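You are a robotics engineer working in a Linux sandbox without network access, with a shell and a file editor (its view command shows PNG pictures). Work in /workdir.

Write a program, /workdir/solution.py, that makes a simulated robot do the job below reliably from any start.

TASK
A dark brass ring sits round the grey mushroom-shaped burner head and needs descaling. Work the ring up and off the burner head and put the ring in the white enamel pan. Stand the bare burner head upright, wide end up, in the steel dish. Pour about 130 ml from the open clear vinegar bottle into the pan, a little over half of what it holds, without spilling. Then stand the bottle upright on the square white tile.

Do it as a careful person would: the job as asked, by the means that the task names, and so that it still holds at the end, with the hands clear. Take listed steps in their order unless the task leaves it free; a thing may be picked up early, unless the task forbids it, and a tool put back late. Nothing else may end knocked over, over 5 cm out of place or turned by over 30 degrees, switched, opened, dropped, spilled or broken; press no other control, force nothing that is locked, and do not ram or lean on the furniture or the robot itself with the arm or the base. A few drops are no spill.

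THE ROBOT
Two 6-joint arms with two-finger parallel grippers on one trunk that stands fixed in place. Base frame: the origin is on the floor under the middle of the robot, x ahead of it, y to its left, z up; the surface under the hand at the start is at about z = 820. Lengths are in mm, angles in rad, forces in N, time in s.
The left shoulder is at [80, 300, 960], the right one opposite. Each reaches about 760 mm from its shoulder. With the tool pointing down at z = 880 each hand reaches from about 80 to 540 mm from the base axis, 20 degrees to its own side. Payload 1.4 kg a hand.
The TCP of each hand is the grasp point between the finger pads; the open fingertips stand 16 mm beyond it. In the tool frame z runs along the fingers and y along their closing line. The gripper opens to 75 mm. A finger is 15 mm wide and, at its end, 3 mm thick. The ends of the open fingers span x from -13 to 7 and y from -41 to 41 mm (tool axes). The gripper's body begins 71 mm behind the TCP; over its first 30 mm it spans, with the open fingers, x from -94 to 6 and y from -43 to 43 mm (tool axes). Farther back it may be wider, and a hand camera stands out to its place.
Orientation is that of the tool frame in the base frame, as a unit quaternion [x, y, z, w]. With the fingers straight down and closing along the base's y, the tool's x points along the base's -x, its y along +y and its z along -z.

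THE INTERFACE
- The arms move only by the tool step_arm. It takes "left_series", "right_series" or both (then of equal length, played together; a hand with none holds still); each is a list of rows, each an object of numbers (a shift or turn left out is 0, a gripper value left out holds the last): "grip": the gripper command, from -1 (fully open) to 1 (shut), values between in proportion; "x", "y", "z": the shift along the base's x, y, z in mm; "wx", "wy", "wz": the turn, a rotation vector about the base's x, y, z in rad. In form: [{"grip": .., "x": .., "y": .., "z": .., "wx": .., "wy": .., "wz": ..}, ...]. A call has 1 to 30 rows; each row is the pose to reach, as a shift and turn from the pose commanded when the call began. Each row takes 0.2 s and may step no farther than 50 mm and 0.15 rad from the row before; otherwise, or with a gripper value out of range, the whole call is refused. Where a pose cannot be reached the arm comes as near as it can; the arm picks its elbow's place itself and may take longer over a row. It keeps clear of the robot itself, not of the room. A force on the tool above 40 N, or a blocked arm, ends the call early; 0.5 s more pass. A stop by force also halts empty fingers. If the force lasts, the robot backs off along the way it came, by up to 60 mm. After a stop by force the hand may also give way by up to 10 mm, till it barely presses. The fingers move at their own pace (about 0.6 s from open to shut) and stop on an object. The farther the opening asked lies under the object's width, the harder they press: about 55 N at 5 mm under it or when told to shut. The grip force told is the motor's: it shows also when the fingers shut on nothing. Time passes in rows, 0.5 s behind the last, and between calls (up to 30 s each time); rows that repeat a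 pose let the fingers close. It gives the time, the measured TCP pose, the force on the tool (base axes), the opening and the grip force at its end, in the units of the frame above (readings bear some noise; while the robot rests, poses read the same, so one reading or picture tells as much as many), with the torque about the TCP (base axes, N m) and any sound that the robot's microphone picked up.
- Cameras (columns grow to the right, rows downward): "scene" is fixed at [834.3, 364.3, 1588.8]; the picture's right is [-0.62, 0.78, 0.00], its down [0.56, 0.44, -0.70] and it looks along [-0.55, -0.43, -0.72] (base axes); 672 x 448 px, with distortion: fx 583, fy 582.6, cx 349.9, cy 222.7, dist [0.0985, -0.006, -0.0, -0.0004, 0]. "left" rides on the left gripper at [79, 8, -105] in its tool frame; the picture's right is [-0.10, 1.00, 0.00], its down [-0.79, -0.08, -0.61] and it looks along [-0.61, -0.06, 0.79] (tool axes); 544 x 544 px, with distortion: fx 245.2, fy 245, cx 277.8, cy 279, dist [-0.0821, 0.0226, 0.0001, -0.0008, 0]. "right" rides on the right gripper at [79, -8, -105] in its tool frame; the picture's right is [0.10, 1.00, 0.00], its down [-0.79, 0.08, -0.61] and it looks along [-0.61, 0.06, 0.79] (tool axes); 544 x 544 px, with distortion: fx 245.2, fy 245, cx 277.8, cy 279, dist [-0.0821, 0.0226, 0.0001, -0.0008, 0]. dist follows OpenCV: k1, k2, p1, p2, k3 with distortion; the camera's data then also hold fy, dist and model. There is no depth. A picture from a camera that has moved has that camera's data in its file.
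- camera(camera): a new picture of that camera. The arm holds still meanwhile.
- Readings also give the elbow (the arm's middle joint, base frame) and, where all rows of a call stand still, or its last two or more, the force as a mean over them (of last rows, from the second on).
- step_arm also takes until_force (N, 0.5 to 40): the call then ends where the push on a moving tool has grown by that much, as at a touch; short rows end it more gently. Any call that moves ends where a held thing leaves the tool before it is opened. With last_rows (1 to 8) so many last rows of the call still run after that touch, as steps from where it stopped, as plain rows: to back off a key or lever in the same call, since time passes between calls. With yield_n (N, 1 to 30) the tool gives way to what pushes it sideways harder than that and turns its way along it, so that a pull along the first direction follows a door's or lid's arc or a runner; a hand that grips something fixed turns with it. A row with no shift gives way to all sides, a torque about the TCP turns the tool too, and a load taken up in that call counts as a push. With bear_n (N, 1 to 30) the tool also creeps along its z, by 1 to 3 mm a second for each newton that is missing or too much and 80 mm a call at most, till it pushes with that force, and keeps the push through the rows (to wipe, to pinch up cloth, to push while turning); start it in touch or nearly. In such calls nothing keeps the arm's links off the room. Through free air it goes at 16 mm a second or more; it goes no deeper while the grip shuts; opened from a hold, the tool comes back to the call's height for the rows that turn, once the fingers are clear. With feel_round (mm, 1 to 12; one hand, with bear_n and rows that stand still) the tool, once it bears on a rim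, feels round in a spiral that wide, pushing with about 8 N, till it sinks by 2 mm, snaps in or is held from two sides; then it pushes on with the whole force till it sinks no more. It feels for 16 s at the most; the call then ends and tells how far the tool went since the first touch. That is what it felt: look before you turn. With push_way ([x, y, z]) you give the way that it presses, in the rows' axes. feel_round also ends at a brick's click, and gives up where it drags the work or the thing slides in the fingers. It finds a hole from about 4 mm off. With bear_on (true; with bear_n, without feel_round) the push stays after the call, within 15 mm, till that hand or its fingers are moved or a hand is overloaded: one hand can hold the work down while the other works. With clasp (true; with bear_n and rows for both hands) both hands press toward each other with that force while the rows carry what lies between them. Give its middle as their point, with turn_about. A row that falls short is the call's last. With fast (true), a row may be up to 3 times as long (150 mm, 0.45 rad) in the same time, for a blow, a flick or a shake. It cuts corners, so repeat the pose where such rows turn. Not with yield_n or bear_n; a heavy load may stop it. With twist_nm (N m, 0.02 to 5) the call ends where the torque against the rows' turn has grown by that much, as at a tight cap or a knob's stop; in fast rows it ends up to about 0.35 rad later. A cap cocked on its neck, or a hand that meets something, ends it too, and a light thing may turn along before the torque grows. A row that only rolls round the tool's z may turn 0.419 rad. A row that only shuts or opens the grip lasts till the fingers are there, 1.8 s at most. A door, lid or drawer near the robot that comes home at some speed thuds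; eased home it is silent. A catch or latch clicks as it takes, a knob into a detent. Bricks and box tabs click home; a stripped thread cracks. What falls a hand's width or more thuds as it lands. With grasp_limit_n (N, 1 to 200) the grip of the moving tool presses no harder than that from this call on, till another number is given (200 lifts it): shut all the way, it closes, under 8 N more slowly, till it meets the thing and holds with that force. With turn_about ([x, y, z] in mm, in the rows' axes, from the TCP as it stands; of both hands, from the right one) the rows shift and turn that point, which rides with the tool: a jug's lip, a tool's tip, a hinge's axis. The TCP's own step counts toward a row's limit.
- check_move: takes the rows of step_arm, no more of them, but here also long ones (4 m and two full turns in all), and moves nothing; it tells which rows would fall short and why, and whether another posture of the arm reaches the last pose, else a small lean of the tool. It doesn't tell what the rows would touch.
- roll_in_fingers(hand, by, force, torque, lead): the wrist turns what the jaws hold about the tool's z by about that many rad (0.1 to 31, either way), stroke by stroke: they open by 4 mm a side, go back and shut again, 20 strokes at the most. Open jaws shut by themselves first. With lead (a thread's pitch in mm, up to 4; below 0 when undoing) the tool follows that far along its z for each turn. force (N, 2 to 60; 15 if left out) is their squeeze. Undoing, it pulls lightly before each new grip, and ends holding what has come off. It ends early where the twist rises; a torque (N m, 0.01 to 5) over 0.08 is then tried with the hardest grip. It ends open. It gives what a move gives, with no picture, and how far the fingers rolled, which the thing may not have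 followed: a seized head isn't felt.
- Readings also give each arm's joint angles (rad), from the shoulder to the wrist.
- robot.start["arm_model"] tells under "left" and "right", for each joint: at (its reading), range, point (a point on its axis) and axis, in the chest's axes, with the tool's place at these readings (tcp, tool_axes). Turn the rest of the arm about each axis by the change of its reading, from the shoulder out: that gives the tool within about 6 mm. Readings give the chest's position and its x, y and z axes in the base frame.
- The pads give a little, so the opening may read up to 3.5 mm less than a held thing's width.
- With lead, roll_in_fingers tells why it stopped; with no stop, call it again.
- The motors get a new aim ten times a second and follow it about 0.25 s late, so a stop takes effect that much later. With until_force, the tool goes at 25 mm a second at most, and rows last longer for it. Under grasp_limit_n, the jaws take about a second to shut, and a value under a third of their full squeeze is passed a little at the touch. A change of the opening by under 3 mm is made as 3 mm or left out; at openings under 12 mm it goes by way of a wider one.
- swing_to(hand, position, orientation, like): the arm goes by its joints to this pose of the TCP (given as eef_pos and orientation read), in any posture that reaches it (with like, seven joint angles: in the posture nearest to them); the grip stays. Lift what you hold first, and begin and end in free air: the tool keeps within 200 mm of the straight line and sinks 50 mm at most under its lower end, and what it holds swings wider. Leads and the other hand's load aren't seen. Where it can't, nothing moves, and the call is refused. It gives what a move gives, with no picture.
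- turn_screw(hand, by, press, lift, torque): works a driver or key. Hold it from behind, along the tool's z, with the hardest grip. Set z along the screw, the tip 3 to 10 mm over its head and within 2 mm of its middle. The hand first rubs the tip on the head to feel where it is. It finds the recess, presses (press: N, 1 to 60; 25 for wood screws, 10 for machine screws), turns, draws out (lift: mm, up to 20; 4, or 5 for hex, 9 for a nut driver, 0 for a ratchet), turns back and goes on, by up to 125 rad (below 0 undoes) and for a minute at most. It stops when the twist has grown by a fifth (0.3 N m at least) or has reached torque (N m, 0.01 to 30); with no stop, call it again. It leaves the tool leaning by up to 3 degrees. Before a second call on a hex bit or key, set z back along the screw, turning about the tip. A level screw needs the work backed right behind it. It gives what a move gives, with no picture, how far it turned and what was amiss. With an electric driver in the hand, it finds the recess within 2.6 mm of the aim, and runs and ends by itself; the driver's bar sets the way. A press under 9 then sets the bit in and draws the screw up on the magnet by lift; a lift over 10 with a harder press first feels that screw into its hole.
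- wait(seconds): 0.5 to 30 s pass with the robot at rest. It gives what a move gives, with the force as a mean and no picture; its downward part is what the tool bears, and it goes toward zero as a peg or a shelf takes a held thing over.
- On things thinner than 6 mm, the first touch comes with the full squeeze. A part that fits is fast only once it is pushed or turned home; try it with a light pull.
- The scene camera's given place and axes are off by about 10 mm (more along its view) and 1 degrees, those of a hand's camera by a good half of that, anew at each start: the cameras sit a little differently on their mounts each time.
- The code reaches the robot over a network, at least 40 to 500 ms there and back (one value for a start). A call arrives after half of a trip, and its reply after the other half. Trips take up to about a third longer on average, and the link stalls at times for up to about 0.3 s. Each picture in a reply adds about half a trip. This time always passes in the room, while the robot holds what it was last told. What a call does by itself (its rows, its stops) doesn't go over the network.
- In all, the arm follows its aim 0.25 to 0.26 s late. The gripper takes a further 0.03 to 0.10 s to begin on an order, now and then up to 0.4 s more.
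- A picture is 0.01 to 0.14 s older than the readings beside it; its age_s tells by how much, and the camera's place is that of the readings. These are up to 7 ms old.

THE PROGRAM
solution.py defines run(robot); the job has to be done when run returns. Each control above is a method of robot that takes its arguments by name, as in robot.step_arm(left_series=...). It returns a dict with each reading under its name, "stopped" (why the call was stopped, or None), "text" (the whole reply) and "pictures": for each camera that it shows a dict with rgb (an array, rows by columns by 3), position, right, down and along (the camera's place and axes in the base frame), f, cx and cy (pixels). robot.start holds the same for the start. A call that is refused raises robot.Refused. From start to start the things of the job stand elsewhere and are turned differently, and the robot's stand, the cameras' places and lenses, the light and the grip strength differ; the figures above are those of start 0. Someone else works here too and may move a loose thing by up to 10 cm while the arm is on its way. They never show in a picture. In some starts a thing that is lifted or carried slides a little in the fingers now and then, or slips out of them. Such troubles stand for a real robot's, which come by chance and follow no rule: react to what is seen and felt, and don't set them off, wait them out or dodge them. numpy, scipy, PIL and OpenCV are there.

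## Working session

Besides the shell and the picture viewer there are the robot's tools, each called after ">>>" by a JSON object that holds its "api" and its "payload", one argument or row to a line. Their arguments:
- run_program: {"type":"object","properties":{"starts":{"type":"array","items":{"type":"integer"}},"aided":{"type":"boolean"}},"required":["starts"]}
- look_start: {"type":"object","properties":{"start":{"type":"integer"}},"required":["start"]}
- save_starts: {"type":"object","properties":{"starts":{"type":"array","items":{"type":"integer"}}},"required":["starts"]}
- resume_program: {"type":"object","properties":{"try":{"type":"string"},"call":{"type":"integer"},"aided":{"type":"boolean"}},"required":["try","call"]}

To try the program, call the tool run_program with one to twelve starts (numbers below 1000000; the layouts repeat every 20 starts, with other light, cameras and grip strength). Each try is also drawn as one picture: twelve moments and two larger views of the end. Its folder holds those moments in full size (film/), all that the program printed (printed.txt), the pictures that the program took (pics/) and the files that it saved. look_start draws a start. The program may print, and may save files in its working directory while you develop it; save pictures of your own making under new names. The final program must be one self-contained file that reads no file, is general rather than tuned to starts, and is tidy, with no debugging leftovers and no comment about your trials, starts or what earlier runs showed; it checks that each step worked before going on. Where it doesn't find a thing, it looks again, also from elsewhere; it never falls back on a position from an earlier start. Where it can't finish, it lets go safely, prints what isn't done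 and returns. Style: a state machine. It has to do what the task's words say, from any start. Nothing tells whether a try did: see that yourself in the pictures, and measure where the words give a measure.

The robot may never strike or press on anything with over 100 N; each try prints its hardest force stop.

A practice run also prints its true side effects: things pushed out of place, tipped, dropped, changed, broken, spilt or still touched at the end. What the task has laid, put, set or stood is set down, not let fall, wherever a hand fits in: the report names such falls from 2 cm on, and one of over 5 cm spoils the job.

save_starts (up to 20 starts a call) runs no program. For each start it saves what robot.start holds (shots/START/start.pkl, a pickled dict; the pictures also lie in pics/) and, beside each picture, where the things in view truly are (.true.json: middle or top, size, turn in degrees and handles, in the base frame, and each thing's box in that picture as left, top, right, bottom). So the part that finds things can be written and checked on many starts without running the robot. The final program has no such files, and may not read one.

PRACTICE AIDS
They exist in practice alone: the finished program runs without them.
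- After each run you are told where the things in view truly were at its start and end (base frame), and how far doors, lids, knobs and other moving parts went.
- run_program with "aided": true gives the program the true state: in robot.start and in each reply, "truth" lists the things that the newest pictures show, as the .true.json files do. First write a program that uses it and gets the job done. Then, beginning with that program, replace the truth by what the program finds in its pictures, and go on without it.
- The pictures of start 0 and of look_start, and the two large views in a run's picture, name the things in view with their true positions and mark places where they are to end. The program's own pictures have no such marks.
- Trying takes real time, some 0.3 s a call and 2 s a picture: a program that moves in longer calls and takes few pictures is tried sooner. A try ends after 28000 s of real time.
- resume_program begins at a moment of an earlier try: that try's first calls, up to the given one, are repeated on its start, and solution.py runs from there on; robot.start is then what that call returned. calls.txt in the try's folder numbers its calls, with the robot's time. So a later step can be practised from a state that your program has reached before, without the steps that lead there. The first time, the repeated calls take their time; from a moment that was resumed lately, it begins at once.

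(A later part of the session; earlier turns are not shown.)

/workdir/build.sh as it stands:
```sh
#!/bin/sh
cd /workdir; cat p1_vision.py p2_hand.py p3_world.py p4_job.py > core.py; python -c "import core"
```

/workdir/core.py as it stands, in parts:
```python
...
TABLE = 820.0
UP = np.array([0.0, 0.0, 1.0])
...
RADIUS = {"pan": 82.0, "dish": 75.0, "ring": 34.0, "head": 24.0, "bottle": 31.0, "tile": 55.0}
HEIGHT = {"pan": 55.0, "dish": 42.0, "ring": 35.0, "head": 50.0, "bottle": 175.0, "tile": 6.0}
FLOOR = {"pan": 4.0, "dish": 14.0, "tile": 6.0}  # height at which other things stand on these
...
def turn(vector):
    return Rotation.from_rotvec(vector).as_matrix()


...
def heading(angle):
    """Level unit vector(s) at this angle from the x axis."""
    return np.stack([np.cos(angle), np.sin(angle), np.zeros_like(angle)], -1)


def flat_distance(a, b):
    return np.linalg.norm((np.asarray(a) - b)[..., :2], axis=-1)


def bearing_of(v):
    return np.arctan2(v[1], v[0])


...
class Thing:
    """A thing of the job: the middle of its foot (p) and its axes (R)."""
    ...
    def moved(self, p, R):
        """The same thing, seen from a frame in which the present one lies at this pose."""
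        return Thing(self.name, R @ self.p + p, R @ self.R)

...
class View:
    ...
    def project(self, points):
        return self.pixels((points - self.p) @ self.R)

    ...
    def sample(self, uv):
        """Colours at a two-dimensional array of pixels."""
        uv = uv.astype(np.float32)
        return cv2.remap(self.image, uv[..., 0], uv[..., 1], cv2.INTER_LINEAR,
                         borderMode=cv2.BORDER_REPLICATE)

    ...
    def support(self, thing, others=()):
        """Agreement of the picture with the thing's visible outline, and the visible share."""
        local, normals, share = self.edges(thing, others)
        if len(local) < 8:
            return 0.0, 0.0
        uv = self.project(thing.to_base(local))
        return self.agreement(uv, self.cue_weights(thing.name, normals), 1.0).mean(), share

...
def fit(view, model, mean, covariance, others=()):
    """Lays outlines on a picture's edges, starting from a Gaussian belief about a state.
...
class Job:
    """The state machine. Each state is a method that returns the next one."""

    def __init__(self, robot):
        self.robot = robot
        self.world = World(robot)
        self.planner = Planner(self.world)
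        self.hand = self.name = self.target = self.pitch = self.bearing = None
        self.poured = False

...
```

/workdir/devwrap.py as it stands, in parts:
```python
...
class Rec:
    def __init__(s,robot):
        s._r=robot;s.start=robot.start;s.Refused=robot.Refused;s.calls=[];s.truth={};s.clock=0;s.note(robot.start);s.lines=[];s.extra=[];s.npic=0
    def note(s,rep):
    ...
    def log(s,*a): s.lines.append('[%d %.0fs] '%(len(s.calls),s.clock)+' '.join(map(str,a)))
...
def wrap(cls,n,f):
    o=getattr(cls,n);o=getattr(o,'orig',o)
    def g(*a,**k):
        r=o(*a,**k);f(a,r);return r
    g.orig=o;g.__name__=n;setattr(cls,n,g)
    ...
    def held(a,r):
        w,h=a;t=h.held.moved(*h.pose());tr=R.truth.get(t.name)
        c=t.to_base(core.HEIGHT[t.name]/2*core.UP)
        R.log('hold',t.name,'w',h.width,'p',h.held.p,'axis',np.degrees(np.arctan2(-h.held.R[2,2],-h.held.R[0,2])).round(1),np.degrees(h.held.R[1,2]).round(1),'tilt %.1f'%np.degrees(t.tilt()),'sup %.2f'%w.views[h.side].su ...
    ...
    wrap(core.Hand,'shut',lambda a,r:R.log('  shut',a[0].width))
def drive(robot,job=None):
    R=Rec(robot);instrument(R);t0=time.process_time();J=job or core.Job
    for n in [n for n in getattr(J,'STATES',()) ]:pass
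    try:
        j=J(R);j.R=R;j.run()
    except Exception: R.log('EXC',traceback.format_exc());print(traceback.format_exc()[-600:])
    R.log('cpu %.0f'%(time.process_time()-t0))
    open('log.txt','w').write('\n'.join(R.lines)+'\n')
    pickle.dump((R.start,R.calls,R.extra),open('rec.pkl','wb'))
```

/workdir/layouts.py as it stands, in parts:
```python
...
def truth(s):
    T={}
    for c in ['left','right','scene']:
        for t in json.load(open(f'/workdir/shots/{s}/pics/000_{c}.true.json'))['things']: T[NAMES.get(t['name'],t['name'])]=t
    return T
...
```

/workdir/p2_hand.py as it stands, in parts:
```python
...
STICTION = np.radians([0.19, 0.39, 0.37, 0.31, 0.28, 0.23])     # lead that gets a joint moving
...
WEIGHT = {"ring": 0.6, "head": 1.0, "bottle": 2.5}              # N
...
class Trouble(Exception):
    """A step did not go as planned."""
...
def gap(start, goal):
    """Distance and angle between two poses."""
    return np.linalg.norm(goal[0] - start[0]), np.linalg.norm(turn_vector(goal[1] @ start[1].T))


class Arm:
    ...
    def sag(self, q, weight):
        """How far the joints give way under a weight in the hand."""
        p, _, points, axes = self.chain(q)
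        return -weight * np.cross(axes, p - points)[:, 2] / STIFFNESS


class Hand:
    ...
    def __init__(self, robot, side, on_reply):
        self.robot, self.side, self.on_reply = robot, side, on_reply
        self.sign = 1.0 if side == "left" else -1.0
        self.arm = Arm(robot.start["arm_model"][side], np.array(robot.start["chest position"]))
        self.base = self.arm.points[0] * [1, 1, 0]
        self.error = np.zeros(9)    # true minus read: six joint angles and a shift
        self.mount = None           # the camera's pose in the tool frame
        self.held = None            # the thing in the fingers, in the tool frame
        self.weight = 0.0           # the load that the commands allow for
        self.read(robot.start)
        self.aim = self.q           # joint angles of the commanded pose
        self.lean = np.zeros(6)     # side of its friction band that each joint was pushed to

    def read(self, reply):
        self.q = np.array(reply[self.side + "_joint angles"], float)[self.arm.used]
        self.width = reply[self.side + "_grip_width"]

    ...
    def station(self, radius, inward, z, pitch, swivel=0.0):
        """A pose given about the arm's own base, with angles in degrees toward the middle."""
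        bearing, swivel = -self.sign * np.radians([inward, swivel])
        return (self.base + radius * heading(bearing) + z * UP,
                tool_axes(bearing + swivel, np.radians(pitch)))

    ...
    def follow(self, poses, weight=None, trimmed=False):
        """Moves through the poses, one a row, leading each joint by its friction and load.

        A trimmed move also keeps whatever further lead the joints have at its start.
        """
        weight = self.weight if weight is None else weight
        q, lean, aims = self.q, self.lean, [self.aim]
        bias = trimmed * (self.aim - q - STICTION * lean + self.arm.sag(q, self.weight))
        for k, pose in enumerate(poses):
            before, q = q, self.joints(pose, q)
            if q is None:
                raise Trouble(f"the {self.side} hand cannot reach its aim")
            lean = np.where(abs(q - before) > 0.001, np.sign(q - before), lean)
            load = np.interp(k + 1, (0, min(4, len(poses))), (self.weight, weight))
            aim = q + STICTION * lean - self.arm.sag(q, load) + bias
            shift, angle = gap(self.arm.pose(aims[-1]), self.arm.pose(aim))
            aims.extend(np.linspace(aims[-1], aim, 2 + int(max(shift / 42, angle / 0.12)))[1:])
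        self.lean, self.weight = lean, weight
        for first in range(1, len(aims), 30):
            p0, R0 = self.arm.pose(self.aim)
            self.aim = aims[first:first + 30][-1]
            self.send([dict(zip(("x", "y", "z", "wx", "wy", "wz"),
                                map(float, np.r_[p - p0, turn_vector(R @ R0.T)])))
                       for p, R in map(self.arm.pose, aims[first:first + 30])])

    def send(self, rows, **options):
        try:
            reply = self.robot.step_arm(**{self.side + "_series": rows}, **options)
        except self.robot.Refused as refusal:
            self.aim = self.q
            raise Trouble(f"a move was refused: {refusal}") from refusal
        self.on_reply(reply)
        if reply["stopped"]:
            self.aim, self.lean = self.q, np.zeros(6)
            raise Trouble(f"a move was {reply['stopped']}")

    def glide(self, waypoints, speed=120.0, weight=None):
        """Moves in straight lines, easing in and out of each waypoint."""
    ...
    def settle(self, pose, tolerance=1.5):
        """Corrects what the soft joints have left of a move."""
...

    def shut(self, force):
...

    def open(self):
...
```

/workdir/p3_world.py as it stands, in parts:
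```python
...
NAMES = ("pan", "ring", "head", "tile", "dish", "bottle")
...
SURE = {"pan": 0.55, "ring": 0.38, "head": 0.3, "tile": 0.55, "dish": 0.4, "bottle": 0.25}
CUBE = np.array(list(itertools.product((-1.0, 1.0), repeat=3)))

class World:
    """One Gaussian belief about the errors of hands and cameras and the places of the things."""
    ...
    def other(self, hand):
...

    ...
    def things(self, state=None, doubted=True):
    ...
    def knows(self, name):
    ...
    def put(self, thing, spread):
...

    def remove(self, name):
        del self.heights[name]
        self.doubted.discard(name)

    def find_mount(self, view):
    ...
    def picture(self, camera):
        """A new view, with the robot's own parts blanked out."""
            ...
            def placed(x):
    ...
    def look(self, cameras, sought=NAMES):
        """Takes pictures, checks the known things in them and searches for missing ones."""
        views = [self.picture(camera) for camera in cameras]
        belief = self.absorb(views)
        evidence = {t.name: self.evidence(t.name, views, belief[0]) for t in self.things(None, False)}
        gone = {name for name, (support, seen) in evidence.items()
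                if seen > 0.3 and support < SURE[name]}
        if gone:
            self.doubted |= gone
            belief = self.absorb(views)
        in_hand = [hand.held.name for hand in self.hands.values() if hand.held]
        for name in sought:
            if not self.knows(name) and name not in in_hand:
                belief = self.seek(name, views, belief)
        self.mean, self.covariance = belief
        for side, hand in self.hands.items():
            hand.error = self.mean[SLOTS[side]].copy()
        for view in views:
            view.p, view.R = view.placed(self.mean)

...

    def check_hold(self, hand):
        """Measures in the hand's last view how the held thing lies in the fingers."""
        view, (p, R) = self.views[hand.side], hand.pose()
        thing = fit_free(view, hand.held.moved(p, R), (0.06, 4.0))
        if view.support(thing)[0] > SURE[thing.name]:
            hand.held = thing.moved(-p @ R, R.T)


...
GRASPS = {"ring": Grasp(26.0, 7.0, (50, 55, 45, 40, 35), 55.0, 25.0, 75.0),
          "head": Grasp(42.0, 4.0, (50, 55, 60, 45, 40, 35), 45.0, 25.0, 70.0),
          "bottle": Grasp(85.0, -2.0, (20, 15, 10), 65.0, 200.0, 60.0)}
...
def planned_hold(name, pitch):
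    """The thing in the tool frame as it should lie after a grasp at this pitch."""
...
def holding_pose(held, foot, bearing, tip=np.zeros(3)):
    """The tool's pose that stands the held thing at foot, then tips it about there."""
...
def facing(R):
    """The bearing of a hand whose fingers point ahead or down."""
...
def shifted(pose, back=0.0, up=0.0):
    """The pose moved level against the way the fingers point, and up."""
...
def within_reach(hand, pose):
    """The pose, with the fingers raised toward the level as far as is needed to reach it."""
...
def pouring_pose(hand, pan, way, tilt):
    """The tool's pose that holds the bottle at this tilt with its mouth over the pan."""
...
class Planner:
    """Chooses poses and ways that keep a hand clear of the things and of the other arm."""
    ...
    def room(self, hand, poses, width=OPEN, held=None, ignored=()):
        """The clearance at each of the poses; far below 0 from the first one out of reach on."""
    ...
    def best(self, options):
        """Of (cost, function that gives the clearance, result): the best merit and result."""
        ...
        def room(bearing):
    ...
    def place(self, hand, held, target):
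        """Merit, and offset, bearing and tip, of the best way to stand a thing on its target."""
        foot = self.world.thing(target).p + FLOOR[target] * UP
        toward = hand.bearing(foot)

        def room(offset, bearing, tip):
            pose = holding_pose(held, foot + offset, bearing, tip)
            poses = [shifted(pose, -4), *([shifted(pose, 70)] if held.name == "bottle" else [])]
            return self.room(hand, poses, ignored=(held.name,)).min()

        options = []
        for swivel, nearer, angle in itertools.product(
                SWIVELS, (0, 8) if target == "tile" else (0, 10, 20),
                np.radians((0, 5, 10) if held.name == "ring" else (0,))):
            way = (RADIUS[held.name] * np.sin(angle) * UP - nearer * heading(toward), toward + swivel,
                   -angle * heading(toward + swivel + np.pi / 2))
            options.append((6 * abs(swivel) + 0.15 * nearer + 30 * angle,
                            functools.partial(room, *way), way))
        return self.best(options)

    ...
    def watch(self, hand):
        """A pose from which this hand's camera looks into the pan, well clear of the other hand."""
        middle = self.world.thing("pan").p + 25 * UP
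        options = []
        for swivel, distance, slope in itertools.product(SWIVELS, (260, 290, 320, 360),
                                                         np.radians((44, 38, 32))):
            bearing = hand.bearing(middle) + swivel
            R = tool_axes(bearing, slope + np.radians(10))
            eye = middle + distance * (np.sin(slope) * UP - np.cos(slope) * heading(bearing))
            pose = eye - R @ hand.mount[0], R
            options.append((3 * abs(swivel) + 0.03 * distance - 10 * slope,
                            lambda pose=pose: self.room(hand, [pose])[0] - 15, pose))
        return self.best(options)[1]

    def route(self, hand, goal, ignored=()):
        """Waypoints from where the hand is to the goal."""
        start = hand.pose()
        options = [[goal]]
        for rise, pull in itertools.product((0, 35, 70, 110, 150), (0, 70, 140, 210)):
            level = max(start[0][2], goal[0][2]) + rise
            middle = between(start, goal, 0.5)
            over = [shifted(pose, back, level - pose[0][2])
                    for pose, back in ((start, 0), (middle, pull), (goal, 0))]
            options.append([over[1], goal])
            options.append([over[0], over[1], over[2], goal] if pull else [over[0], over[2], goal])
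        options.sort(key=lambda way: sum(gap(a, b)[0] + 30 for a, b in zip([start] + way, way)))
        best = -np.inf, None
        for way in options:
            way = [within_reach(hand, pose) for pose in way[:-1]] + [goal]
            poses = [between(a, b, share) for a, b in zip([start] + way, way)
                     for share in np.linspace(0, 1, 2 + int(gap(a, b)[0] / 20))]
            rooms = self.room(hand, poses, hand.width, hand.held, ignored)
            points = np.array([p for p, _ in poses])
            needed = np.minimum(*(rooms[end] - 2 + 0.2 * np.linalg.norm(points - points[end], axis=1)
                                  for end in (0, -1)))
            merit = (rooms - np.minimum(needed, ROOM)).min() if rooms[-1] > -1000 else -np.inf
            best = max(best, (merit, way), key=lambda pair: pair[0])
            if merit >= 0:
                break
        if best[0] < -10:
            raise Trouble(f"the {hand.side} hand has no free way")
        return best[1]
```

```bash
cd /workdir; cp p4_job.py v/p4_old.py; cat > p4_job.py <<'EOF'


# --------------------------------------------------------------------------------- pouring

WANTED = 130.0          # ml
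FLOW = 14.0             # ml that leave the bottle for each further degree of tilt
ONSET = 82.7            # degrees of tilt at which a bottle of the nominal fill begins to pour
DRY_TILT = 68.0         # degrees of tilt at which it is far from pouring
FILL_SPREAD, GAUGE_SPREAD = 18.0, 13.0      # ml
# How far the brass seems to begin above its dry foot (mm), and the volume in the pan (ml).
GAUGE = ((0.0, 1.0, 2.6, 3.7, 4.8, 9.3, 14.0), (0.0, 50.0, 78.0, 105.0, 130.0, 208.0, 290.0))


def brass_level(view, ring):
    """Height over the ring's foot from which its far inner wall shows as brass, or None."""
    heights = np.arange(-8, 28, 0.25)
    around = heading(bearing_of(ring.p - view.p) + np.radians(np.arange(-36, 37, 1.5)))
    colour = view.sample(view.project(ring.p + 33 * around + heights[:, None, None] * UP))
    yellow = np.median((colour[..., :2].mean(2) - colour[..., 2]) / (colour.mean(2) + 0.05), 1)
    low, brass = np.argmin(yellow[heights < 16]), np.median(yellow[heights > 16])
    if brass - yellow[low] < 0.1:
        return None
    half = (brass + yellow[low]) / 2
    k = low + np.argmax(yellow[low:] > half)
    return np.interp(half, yellow[k - 1:k + 1], heights[k - 1:k + 1])


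class Dose:
    """How much has been poured, from the bottle's tilt and from the pool's depth at the ring."""

    def __init__(self):
        self.tilt = DRY_TILT    # the greatest tilt so far, in degrees
        self.dry_level = None
        self.onsets = []        # what each sight of the pool says about the onset
        self.done = False

    def note(self, tilt, level):
        self.tilt = max(self.tilt, tilt)
        if level is None or self.dry_level is None:
            return
        seen = np.interp(level - self.dry_level, *GAUGE)
        if max(seen, self.volume()) > 65:
            self.onsets.append(self.tilt - seen / FLOW)

    def onset(self):
        if not self.onsets:
            return ONSET
        trust = FILL_SPREAD ** 2 / (FILL_SPREAD ** 2 + GAUGE_SPREAD ** 2)
        return ONSET + trust * np.clip(np.mean(self.onsets[-3:]) - ONSET, -6.0, 6.0)

    def volume(self):
        return FLOW * max(self.tilt - self.onset(), 0.0)

    def next_tilt(self):
        """The tilt to go to next, or None if there is enough in the pan."""
        missing = self.onset() + WANTED / FLOW - self.tilt
        if missing < 0.35:
            return None
        return self.tilt + (missing if missing < 1.6 else min(0.55 * missing, 6.0))


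# ------------------------------------------------------------------------------------- job

STEPS = (("ring", "pan"), ("head", "dish"), ("bottle", "tile"))
GRIP_WIDTH = {"ring": 67.5, "head": 46.5, "bottle": 60.5}
WITHIN = {"pan": 50.0, "dish": 42.0, "tile": 15.0}      # how far off its middle a thing may stand
LOOKOUTS = ((320, 15, 1060, 55, 12), (400, 28, 1070, 45, 0), (420, 0, 1060, 48, 5),
            (330, 30, 1080, 50, 25))
PATIENCE = 10           # troubles after which the job is given up


class Job:
    """The state machine. Each state is a method that returns the next one."""

    def __init__(self, robot):
        self.robot = robot
        self.world = World(robot)
        self.planner = Planner(self.world)
        self.dose = Dose()
        self.hand = self.world.hands["right"]       # the hand at work
        self.name, self.target = STEPS[0]           # the thing that it moves, and where to
        self.way = None                             # the planner's choice for the present move
        self.planned_for = {}                       # the places of the things at that choice
        self.placed = set()
        self.troubles = 0

    def run(self):
        state = self.begin
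        while state:
            try:
                state = state()
            except Trouble as trouble:
                print(f"{state.__name__}: {trouble}")
                self.troubles += 1
                if self.troubles <= PATIENCE:
                    state = self.recover
                else:
                    state = self.report if state == self.give_up else self.give_up

    # ---- helpers

    def look(self):
        self.world.look(("scene", self.world.other(self.hand).side, self.hand.side))
        if self.hand.held:
            self.check_grip()
            self.world.check_hold(self.hand)

    def grips(self):
        return abs(self.hand.width - GRIP_WIDTH[self.name]) < 6

    def check_grip(self):
        if not self.grips():
            raise Trouble(f"the {self.name} is not in the fingers")

    def plan(self, way):
        self.way = way
        self.planned_for = {thing.name: thing.p for thing in self.world.things()}

    def plan_holds(self, needed):
        """Whether the needed thing is still seen, and all things stand as they were planned for."""
        return self.world.knows(needed) and all(
            flat_distance(thing.p, self.planned_for.get(thing.name, np.inf)) < 12
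            for thing in self.world.things())

    def travel(self, hand, goal):
        hand.glide(self.planner.route(hand, goal), 90.0 if hand.held else 130.0)

    def park(self, hand, lookout=0):
        goal = hand.station(*LOOKOUTS[lookout])
        if hand.held:
            foot = (goal[0] + 60 * heading(facing(goal[1]))) * [1, 1, 0] + (TABLE + 90) * UP
            goal = holding_pose(hand.held, foot, facing(goal[1]))
        if gap(hand.pose(), goal)[0] > 30:
            self.travel(hand, goal)

    def withdraw(self):
        """Opens the fingers and takes them off the thing that they were at."""
        hand = self.hand
        hand.open()
        back, up = (70, 10) if self.name == "bottle" else (10, 65)
        hand.glide([within_reach(hand, shifted(hand.pose(), back, up))], 40.0, 0.0)

    def stands_right(self, name, target):
        world = self.world
        return (world.knows(name) and world.knows(target)
                and flat_distance(world.thing(name).p, world.thing(target).p) < WITHIN[target])

    def needed(self):
        """The things that the next move cannot do without."""
        names = [self.target] if self.hand.held else [self.name, self.target]
        return names + ["pan"] * (self.name == "bottle" and not self.dose.done)

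    def grasp_pose(self):
        pitch, bearing = self.way
        return holding_pose(planned_hold(self.name, pitch), self.world.thing(self.name).p, bearing)

    def place_pose(self):
        offset, bearing, tip = self.way
        foot = self.world.thing(self.target).p + FLOOR[self.target] * UP + offset
        return holding_pose(self.hand.held, foot, bearing, tip)

    def pour_pose(self, tilt):
        return pouring_pose(self.hand, self.world.thing("pan"), self.way, np.radians(tilt))

    def bottle_tilt(self):
        return np.degrees(self.hand.held.moved(*self.hand.pose()).tilt())

    def tip_to(self, tilt, rate):
        """Tips the bottle about its mouth, at a rate in degrees a second."""
        now = self.bottle_tilt()
        tilts = np.linspace(now, tilt, 2 + int(abs(tilt - now) / (0.2 * rate)))[1:]
        self.hand.follow([self.pour_pose(t) for t in tilts], trimmed=True)

    def pool_level(self):
        """Looks into the pan with the free hand: where the brass begins, if that can be told."""
        view = self.world.glance(self.world.other(self.hand).side, "pan")
        if view is None:
            raise Trouble("the pan is no longer under the bottle")
        if self.stands_right("ring", "pan"):
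            return brass_level(view, self.world.thing("ring"))
        return None

    # ---- states

    def begin(self):
        for hand in self.world.hands.values():
            hand.glide([within_reach(hand, shifted(hand.pose(), up=80)), hand.station(*LOOKOUTS[0])])
        self.world.look(("scene",), ("pan", "ring"))
        return self.survey

    def survey(self):
        """Looks from one place after another until all things that are still to move are found."""
        wanted = set(NAMES) - self.placed - {self.hand.held and self.name}
        for lookout in range(len(LOOKOUTS)):
            for hand in self.world.hands.values():
                self.park(hand, lookout)
            self.look()
            if all(map(self.world.knows, wanted)):
                break
        for name in self.needed():
            if not self.world.knows(name):
                raise Trouble(f"the {name} is not to be seen")
        return self.choose

    def choose(self):
        """Picks the first step that is not done."""
        if not self.hand.held:
            for self.name, self.target in STEPS:
                unseen = not (self.world.knows(self.name) and self.world.knows(self.target))
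                stands = self.stands_right(self.name, self.target) or (
                    unseen and self.name in self.placed)
                if not stands or (self.name == "bottle" and not self.dose.done):
                    self.placed.discard(self.name)
                    break
            else:
                return self.report
        if not all(map(self.world.knows, self.needed())):
            return self.survey
        if not self.hand.held:
            return self.approach
        return self.bring_bottle if self.name == "bottle" and not self.dose.done else self.carry

    def approach(self):
        """Brings the open fingers in front of the thing, looking twice on the way."""
        self.hand, *way = self.planner.grasp(self.name, self.target)
        hand, standoff = self.hand, GRASPS[self.name].standoff
        self.plan(way)
        self.park(self.world.other(hand))
        for back, up in ((standoff + 10, 60), (standoff, 10)):
            self.travel(hand, within_reach(hand, shifted(self.grasp_pose(), back, up)))
            self.look()
            if not self.plan_holds(self.name):
                return self.choose
        return self.take

    def take(self):
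        hand, grasp, pose = self.hand, GRASPS[self.name], self.grasp_pose()
        hand.settle(shifted(pose, grasp.standoff, 10))
        hand.glide([pose], 40.0)
        hand.settle(pose)
        hand.shut(grasp.force)
        self.check_grip()
        hand.held = planned_hold(self.name, self.way[0])
        self.world.take_up(self.name)
        return self.lift

    def lift(self):
        hand = self.hand
        goal = within_reach(hand, shifted(hand.pose(), up=GRASPS[self.name].lift))
        hand.glide([goal], 35.0, WEIGHT[self.name] - 0.01 * self.dose.volume())
        self.look()
        return self.choose

    def bring_bottle(self):
        """Brings the upright bottle to the pan."""
        self.park(self.world.other(self.hand))
        self.plan(self.planner.pour(self.hand))
        self.travel(self.hand, self.pour_pose(0.0))
        self.look()
        return self.tip_bottle if self.plan_holds("pan") else self.choose

    def tip_bottle(self):
        """Tips the bottle to short of pouring and sets the other hand to watch the pan."""
        hand, watcher = self.hand, self.world.other(self.hand)
        self.tip_to(DRY_TILT, 12.0)
        hand.settle(self.pour_pose(DRY_TILT))
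        self.travel(watcher, self.planner.watch(watcher))
        self.look()
        if not self.plan_holds("pan"):
            return self.right_bottle
        hand.settle(self.pour_pose(DRY_TILT))
        if self.dose.tilt == DRY_TILT:
            self.dose.dry_level = self.pool_level()
        return self.pour

    def pour(self):
        """Tips the bottle a little farther and sees what has run out."""
        tilt = self.dose.next_tilt()
        if tilt is None:
            self.dose.done = True
            return self.right_bottle
        self.tip_to(tilt, 3.0)
        self.world.read(self.robot.wait(seconds=3.5 if tilt > ONSET - 3 else 1.5))
        self.check_grip()
        self.dose.note(self.bottle_tilt(), self.pool_level())
        return self.pour

    def right_bottle(self):
        if self.bottle_tilt() > DRY_TILT:
            self.tip_to(DRY_TILT, 10.0)
        self.park(self.world.other(self.hand))
        self.tip_to(0.0, 14.0)
        self.hand.weight = WEIGHT["bottle"] - 0.01 * self.dose.volume()
        self.look()
        return self.choose

    def carry(self):
        """Brings the held thing over its target."""
        hand = self.hand
        self.park(self.world.other(hand))
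        self.plan(self.planner.place(hand, hand.held, self.target)[1])
        up = HEIGHT[self.target] - FLOOR[self.target] + 22
        self.travel(hand, within_reach(hand, shifted(self.place_pose(), up=up)))
        self.look()
        return self.set_down if self.plan_holds(self.target) else self.choose

    def set_down(self):
        hand, pose = self.hand, self.place_pose()
        hand.glide([shifted(pose, up=12)], 40.0)
        hand.settle(shifted(pose, up=10))
        hand.glide([shifted(pose, up=-4)], 20.0, 0.0)
        return self.release

    def release(self):
        hand = self.hand
        self.world.put(hand.held.moved(*hand.pose()), 4.0)
        self.placed.add(self.name)
        self.withdraw()
        self.look()
        self.park(hand)
        self.look()
        return self.choose

    def recover(self):
        """Gets back to a state from which the next step can be chosen."""
        hand = self.hand
        if hand.held and self.grips():
            if self.name == "bottle" and self.bottle_tilt() > 15:
                return self.right_bottle
            hand.glide([within_reach(hand, shifted(hand.pose(), up=25))], 40.0)
            self.look()
            return self.choose
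        if hand.held:
            self.world.lose(hand.held.moved(*hand.pose()))
        self.withdraw()
        return self.survey

    def give_up(self):
        hand = self.hand
        if hand.held and self.grips():
            foot = self.planner.free_spot(hand)
            pose = holding_pose(hand.held, foot, facing(hand.pose()[1]))
            self.travel(hand, shifted(pose, up=30))
            hand.glide([shifted(pose, up=-4)], 20.0, 0.0)
        self.withdraw()
        return self.report

    def report(self):
        for name, target in STEPS:
            if not self.stands_right(name, target):
                print(f"Not done, or not seen to be: the {name} at the {target}.")
        if not self.dose.done:
            print("Not done: the pouring.")
        print(f"About {self.dose.volume():.0f} ml have been poured.")


def run(robot):
    Job(robot).run()
EOF
python3 - <<'EOF'
import re
s=open('/workdir/p3_world.py').read()
s=s.replace('''    def remove(self, name):
        del self.heights[name]
        self.doubted.discard(name)
''','''    def take_up(self, name):
        """Strikes a thing that has been gripped; what stood within it may have been pushed."""
        thing = self.thing(name)
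        del self.heights[name]
        self.doubted.discard(name)
        if name == "ring" and not self.knows("head"):
            self.put(Thing("head", thing.p), 5.0)
        elif name == "ring" and flat_distance(self.thing("head").p, thing.p) < RADIUS["ring"]:
            self.put(Thing("head", thing.p), 5.0)

    def lose(self, thing):
        """Notes where a thing has left the fingers."""
        self.put(thing, 30.0)
        self.doubted.add(thing.name)
''')
s=s.replace('''    def check_hold(self, hand):''','''    def glance(self, camera, name):
        """A view laid on the things that stand flat and firm, or None if this one is gone."""
        view = self.picture(camera)
        p, R = view.p, view.R
        marks = [thing for thing in self.things(doubted=False) if thing.name in FLOOR]
        fit(view, lambda x: ((p + x[3:], R @ turn(x[:3])), marks), np.zeros(6),
            np.diag(np.repeat((0.008, 3.0), 3) ** 2))
        return view if view.support(self.thing(name), marks)[0] > REFUTED * SURE[name] else None

    def check_hold(self, hand):''')
s=s.replace('''if seen > 0.3 and support < SURE[name]}''','''if seen > 0.3 and support < REFUTED * SURE[name]}''')
s=s.replace('''CUBE = np.array''','''REFUTED = 0.8           # share of SURE under which a known thing is doubted
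CUBE = np.array''')
s=s.replace('''options.append((6 * abs(swivel) + 0.15 * nearer + 30 * angle,''','''options.append((6 * abs(swivel) + (1.0 if target == "tile" else 0.15) * nearer + 30 * angle,''')
s=s.replace("np.radians((44, 38, 32))","np.radians((44, 38))")
s=s.replace('''    def route(self''','''    def free_spot(self, hand):
        """The nearest place on the bare table where the held thing can be stood."""
        foot = hand.held.moved(*hand.pose()).p * [1, 1, 0] + TABLE * UP
        bearing = facing(hand.pose()[1])
        options = []
        for distance, way in itertools.product((0, 40, 80, 120, 160), heading(np.arange(8) * np.pi / 4)):
            spot = foot + distance * way
            pose = holding_pose(hand.held, spot, bearing)
            options.append((0.05 * distance, lambda spot=spot, pose=pose: min(
                self.room(hand, [pose])[0],
                *(flat_distance(spot, t.p) - RADIUS[t.name] - RADIUS[hand.held.name]
                  for t in self.world.things())), spot))
        return self.best(options)[1]

    def route(self''')
open('/workdir/p3_world.py','w').write(s)
s=open('/workdir/p2_hand.py').read()
s=s.replace('''        self.lean = np.zeros(6)     # side of its friction band that each joint was pushed to
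''','''        self.lean = np.zeros(6)     # side of its friction band that each joint was pushed to
        self.aim_known = True       # false from a stop until the next move has ended
''')
s=s.replace('''                       for p, R in map(self.arm.pose, aims[first:first + 30])])
''','''                       for p, R in map(self.arm.pose, aims[first:first + 30])])
        if not self.aim_known:
            self.aim, self.aim_known = self.q + STICTION * lean - self.arm.sag(self.q, weight), True
''')
s=s.replace('''            self.aim = self.q
            raise Trouble(f"a move was refused''','''            self.aim, self.aim_known = self.q, False
            raise Trouble(f"a move was refused''')
s=s.replace('''            self.aim, self.lean = self.q, np.zeros(6)
            raise Trouble(f"a move was {reply['stopped']}")''','''            self.aim, self.aim_known = self.q, False
            raise Trouble(f"a move was stopped: {reply['stopped']}")''')
open('/workdir/p2_hand.py','w').write(s)
s=open('/workdir/devwrap.py').read()
s=s.replace('''def drive(''','''    wrap(core.Dose,'note',lambda a,r:R.log('dose tilt %.1f'%a[1],'true',R.truth.get('bottle',{}).get('tilt'),'rise',None if a[2] is None or a[0].dry_level is None else round(a[2]-a[0].dry_level,1),'onsets',np.array(a[0].onsets),'vol %.0f'%a[0].volume()))
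    def pictured(a,v):
        w=a[0];R.extra.append(dict(tag=R.state,cam=a[1],call=len(R.calls)-1,view=v,clock=R.clock,truth=dict(R.truth)));R.views.append((R.extra[-1],w))
    wrap(core.World,'picture',pictured)
    for n in STATES:
        o=getattr(core.Job,n);o=getattr(o,'orig',o)
        def g(j,o=o,n=n):
            R.state=n;R.log('==',n,j.name)
            try:return o(j)
            except core.Trouble as t:R.log('TROUBLE',t);raise
            finally:flush(R)
        g.orig=o;g.__name__=n;setattr(core.Job,n,g)
    for n in('look','glance','check_hold'):
        o=getattr(core.World,n)
        def g(*a,o=o,**k):
            if o.__name__!='check_hold':flush(R)
            r=o(*a,**k);snap(R);return r
        g.orig=o.orig if hasattr(o,'orig') else o;g.__name__=n;setattr(core.World,n,g)
def snap(R):
    for e,w in R.views:
        v=e['view'];e.update(p=v.p,R=v.R,free=v.free,things=[(t.name,t.p,t.R) for t in w.things()],doubted=set(w.doubted),held=[(lambda t:(t.name,t.p,t.R))(h.held.moved(*h.pose())) for h in w.hands.values() if h.held])
def flush(R):
    for e,w in R.views:del e['view']
    R.views=[]
STATES='begin survey choose approach take lift bring_bottle tip_bottle pour right_bottle carry set_down release recover give_up report'.split()
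def drive(''')
s=s.replace("s.npic=0","s.views=[];s.state=''").replace("    for n in [n for n in getattr(J,'STATES',()) ]:pass\n","")
s=s.replace("    R.log('cpu","    flush(R);R.log('cpu")
open('/workdir/devwrap.py','w').write(s)
EOF
./build.sh; cat > solution.py <<'EOF'
import sys; sys.path.insert(0,'/workdir')
import devwrap
def run(robot): devwrap.drive(robot)
EOF
python3 -c "import core,devwrap"; df -h /workdir | tail -1; du -sh runs
```

```text
/dev/vda        252G  2.7G   79G   4% /
1.2G	runs
```

>>> {"api": "run_program", "payload": {
  "starts": [20,25,29,33],
  "aided": true
}}

```text
start 20: the program ran to its end; ended at 248 s after 145 calls; force stops 0; side effects: none; picture: runs/008_start20/film.png
truly, at the start (base frame, mm): brass collar middle [500.0, 0.0, 837.0], turned -90.0 degrees; enamel soaking pan middle [630.0, 10.0, 848.0], turned -90.0 degrees; stove burner head middle [500.0, 0.0, 845.0], turned -90.0 degrees; steel parts dish middle [464.0, 202.0, 841.0], turned -96.0 degrees; vinegar bottle middle [452.0, -110.0, 907.0], turned -109.0 degrees; glue drip tile middle [443.0, -213.0, 823.0], turned -93.0 degrees; vice jaw middle [418.0, 480.0, 890.0], slid to 0.0 (shut 0.0, open 80.0); vinegar bottle cap middle [560.0, -250.0, 827.0], turned -90.0 degrees; vice screw bar middle [343.0, 480.0, 866.0], turned to 0.0 degrees (shut 0.0, open 200.0); filler cap middle [713.0, -353.0, 968.0], turned -90.0 degrees; half-inch spanner middle [742.0, 170.0, 823.0], turned 1.0 degrees; three-eighths spanner middle [742.0, 120.0, 823.0], turned -6.0 degrees; pressure lantern middle [790.0, -350.0, 1052.0], turned -90.0 degrees; plywood work stand middle [800.0, -369.0, 852.0], turned -84.0 degrees; fuel valve wheel middle [804.0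, -426.0, 989.0], turned to 0.0 degrees (shut 0.0, open 180.0); lantern bail middle [820.0, -392.0, 1003.0], turned to -0.0 degrees (shut 0.0, open 160.0)
truly, at the end (base frame, mm): brass collar middle [632.0, 10.0, 841.0], turned -102.0 degrees; enamel soaking pan middle [630.0, 10.0, 848.0], turned -90.0 degrees; stove burner head middle [467.0, 202.0, 859.0], turned -90.0 degrees; steel parts dish middle [464.0, 202.0, 841.0], turned -96.0 degrees; vinegar bottle middle [445.0, -214.0, 913.0], turned -120.0 degrees; glue drip tile middle [443.0, -213.0, 823.0], turned -93.0 degrees; vinegar bottle cap middle [560.0, -250.0, 827.0], turned -90.0 degrees; vice jaw middle [418.0, 480.0, 890.0], slid to 0.0 (shut 0.0, open 80.0); vice screw bar middle [343.0, 480.0, 866.0], turned to 0.0 degrees (shut 0.0, open 200.0); filler cap middle [713.0, -353.0, 968.0], turned -90.0 degrees; looped generator tube middle [780.0, -354.0, 1069.0], turned -90.0 degrees; lantern mantle middle [801.0, -326.0, 1089.0], turned -90.0 degrees; generator jam nut middle [792.0, -356.0, 1023.0], turned to 0.0 degrees (shut 0.0, open 1440.0); left mantle holder middle [801.0, -328.0, 1112.0], turned to 0.0 degrees (shut 0.0, open 8.0); half-inch spanner middle [742.0, 170.0, 823.0], turned 1.0 degrees
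truly, parts that move: vice jaw slides from 0 (shut) to 80 (open) mm: 0 at the start, 0 to 0 on the way, 0 at the end; vice screw bar turns from 0 (shut) to 200 (open) degrees: 0 at the start, 0 to 0 on the way, 0 at the end; fuel valve wheel turns from 0 (shut) to 180 (open) degrees: 0 at the start, 0 to 0 on the way, 0 at the end; lantern bail turns from 0 (shut) to 160 (open) degrees: -0 at the start, -0 to -0 on the way, -0 at the end; generator jam nut turns from 0 (shut) to 1440 (open) degrees: 0 at the start, 0 to 0 on the way, 0 at the end; left mantle holder turns from 0 (shut) to 8 (open) degrees: 0 at the start, 0 to 0 on the way, 0 at the end
About 134 ml have been poured.

start 25: the program ran to its end; ended at 362 s after 221 calls; force stops 0; side effects: none; picture: runs/008_start25/film.png
truly, at the start (base frame, mm): brass collar middle [550.0, 0.0, 837.0], turned -90.0 degrees; enamel soaking pan middle [680.0, 10.0, 848.0], turned -90.0 degrees; stove burner head middle [550.0, 0.0, 845.0], turned -90.0 degrees; steel parts dish middle [558.0, 209.0, 841.0], turned -107.0 degrees; vinegar bottle middle [579.0, -163.0, 907.0], turned 75.0 degrees; glue drip tile middle [466.0, -130.0, 823.0], turned 4.0 degrees; vice screw bar middle [393.0, 480.0, 866.0], turned to 0.0 degrees (shut 0.0, open 200.0); vice jaw middle [468.0, 480.0, 890.0], slid to 0.0 (shut 0.0, open 80.0); vinegar bottle cap middle [610.0, -250.0, 827.0], turned -90.0 degrees; half-inch spanner middle [792.0, 170.0, 823.0], turned 1.0 degrees; three-eighths spanner middle [792.0, 120.0, 823.0], turned -6.0 degrees
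truly, at the end (base frame, mm): brass collar middle [681.0, 6.0, 841.0], turned -84.0 degrees; enamel soaking pan middle [680.0, 10.0, 848.0], turned -90.0 degrees; stove burner head middle [563.0, 211.0, 859.0], turned -90.0 degrees; steel parts dish middle [558.0, 209.0, 841.0], turned -107.0 degrees; vinegar bottle middle [458.0, -134.0, 913.0], turned 77.0 degrees; glue drip tile middle [466.0, -130.0, 823.0], turned 4.0 degrees; vice screw bar middle [393.0, 480.0, 866.0], turned to 0.0 degrees (shut 0.0, open 200.0); vice jaw middle [468.0, 480.0, 890.0], slid to 0.0 (shut 0.0, open 80.0); vinegar bottle cap middle [610.0, -250.0, 827.0], turned -90.0 degrees; filler cap middle [763.0, -353.0, 968.0], turned -90.0 degrees
truly, parts that move: vice screw bar turns from 0 (shut) to 200 (open) degrees: 0 at the start, 0 to 0 on the way, 0 at the end; vice jaw slides from 0 (shut) to 80 (open) mm: 0 at the start, 0 to 0 on the way, 0 at the end; generator jam nut turns from 0 (shut) to 1440 (open) degrees: 0 at the start, 0 to 0 on the way, 0 at the end; left mantle holder turns from 0 (shut) to 8 (open) degrees: 0 at the start, 0 to 0 on the way, 0 at the end
tip_bottle: a move was stopped: stopped in row 2 (right hand): the arm was blocked; the commanded pose is now the measured one
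tip_bottle: a move was stopped: stopped in row 2 (right hand): the arm was blocked; the commanded pose is now the measured one
tip_bottle: the right hand cannot reach its aim
recover: a move was stopped: stopped in row 5 (right hand): the arm was blocked; the commanded pose is now the measured one
tip_bottle: a move was stopped: stopped in row 2 (right hand): the arm was blocked; the commanded pose is now the measured one
tip_bottle: the right hand cannot reach its aim
bring_bottle: the bottle cannot be tipped over the pan
About 130 ml have been poured.

start 29: the program ran to its end; ended at 268 s after 158 calls; force stops 0; side effects: none; picture: runs/008_start29/film.png
truly, at the start (base frame, mm): brass collar middle [550.0, -100.0, 837.0], turned -90.0 degrees; enamel soaking pan middle [680.0, -90.0, 848.0], turned -90.0 degrees; stove burner head middle [550.0, -100.0, 845.0], turned -90.0 degrees; steel parts dish middle [492.0, 24.0, 841.0], turned -176.0 degrees; vinegar bottle middle [655.0, -236.0, 907.0], turned -97.0 degrees; glue drip tile middle [486.0, -291.0, 823.0], turned -82.0 degrees; vice screw bar middle [393.0, 380.0, 866.0], turned to 0.0 degrees (shut 0.0, open 200.0); vice jaw middle [468.0, 380.0, 890.0], slid to 0.0 (shut 0.0, open 80.0); vinegar bottle cap middle [610.0, -350.0, 827.0], turned -90.0 degrees; filler cap middle [763.0, -453.0, 968.0], turned -90.0 degrees
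truly, at the end (base frame, mm): brass collar middle [674.0, -94.0, 841.0], turned -84.0 degrees; enamel soaking pan middle [680.0, -90.0, 848.0], turned -90.0 degrees; stove burner head middle [490.0, 23.0, 859.0], turned -75.0 degrees; steel parts dish middle [492.0, 24.0, 841.0], turned -176.0 degrees; vinegar bottle middle [492.0, -292.0, 913.0], turned -102.0 degrees; glue drip tile middle [486.0, -291.0, 823.0], turned -82.0 degrees; vice screw bar middle [393.0, 380.0, 866.0], turned to 0.0 degrees (shut 0.0, open 200.0); vice jaw middle [468.0, 380.0, 890.0], slid to 0.0 (shut 0.0, open 80.0); vinegar bottle cap middle [610.0, -350.0, 827.0], turned -90.0 degrees
truly, parts that move: vice screw bar turns from 0 (shut) to 200 (open) degrees: 0 at the start, 0 to 0 on the way, 0 at the end; vice jaw slides from 0 (shut) to 80 (open) mm: 0 at the start, 0 to 0 on the way, 0 at the end; generator jam nut turns from 0 (shut) to 1440 (open) degrees: 0 at the start, 0 to 0 on the way, 0 at the end; left mantle holder turns from 0 (shut) to 8 (open) degrees: 0 at the start, 0 to 0 on the way, 0 at the end; lantern bail turns from 0 (shut) to 160 (open) degrees: -0 at the start, -0 to -0 on the way, -0 at the end
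About 131 ml have been poured.

start 33: the program ran to its end; ended at 215 s after 151 calls; force stops 0; side effects: none; picture: runs/008_start33/film.png
truly, at the start (base frame, mm): brass collar middle [550.0, -50.0, 837.0], turned -90.0 degrees; enamel soaking pan middle [680.0, -40.0, 848.0], turned -90.0 degrees; stove burner head middle [550.0, -50.0, 845.0], turned -90.0 degrees; steel parts dish middle [545.0, 155.0, 841.0], turned 156.0 degrees; vinegar bottle middle [621.0, -176.0, 907.0], turned 77.0 degrees; glue drip tile middle [490.0, -277.0, 823.0], turned -55.0 degrees; vice screw bar middle [393.0, 430.0, 866.0], turned to 0.0 degrees (shut 0.0, open 200.0); vice jaw middle [468.0, 430.0, 890.0], slid to 0.0 (shut 0.0, open 80.0); vinegar bottle cap middle [610.0, -300.0, 827.0], turned -90.0 degrees; filler cap middle [763.0, -403.0, 968.0], turned -90.0 degrees
truly, at the end (base frame, mm): brass collar middle [681.0, -43.0, 841.0], turned -80.0 degrees; enamel soaking pan middle [680.0, -40.0, 848.0], turned -90.0 degrees; stove burner head middle [547.0, 155.0, 859.0], turned -91.0 degrees; steel parts dish middle [545.0, 155.0, 841.0], turned 156.0 degrees; vinegar bottle middle [492.0, -276.0, 913.0], turned 63.0 degrees; glue drip tile middle [490.0, -277.0, 823.0], turned -55.0 degrees; vice screw bar middle [393.0, 430.0, 866.0], turned to 0.0 degrees (shut 0.0, open 200.0); vice jaw middle [468.0, 430.0, 890.0], slid to 0.0 (shut 0.0, open 80.0); vinegar bottle cap middle [610.0, -300.0, 827.0], turned -90.0 degrees; filler cap middle [763.0, -403.0, 968.0], turned -90.0 degrees
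truly, parts that move: vice screw bar turns from 0 (shut) to 200 (open) degrees: 0 at the start, 0 to 0 on the way, 0 at the end; vice jaw slides from 0 (shut) to 80 (open) mm: 0 at the start, 0 to 0 on the way, 0 at the end; generator jam nut turns from 0 (shut) to 1440 (open) degrees: 0 at the start, 0 to 0 on the way, 0 at the end; left mantle holder turns from 0 (shut) to 8 (open) degrees: 0 at the start, 0 to 0 on the way, 0 at the end; fuel valve wheel turns from 0 (shut) to 180 (open) degrees: 0 at the start, 0 to 0 on the way, 0 at the end
About 133 ml have been poured.
```

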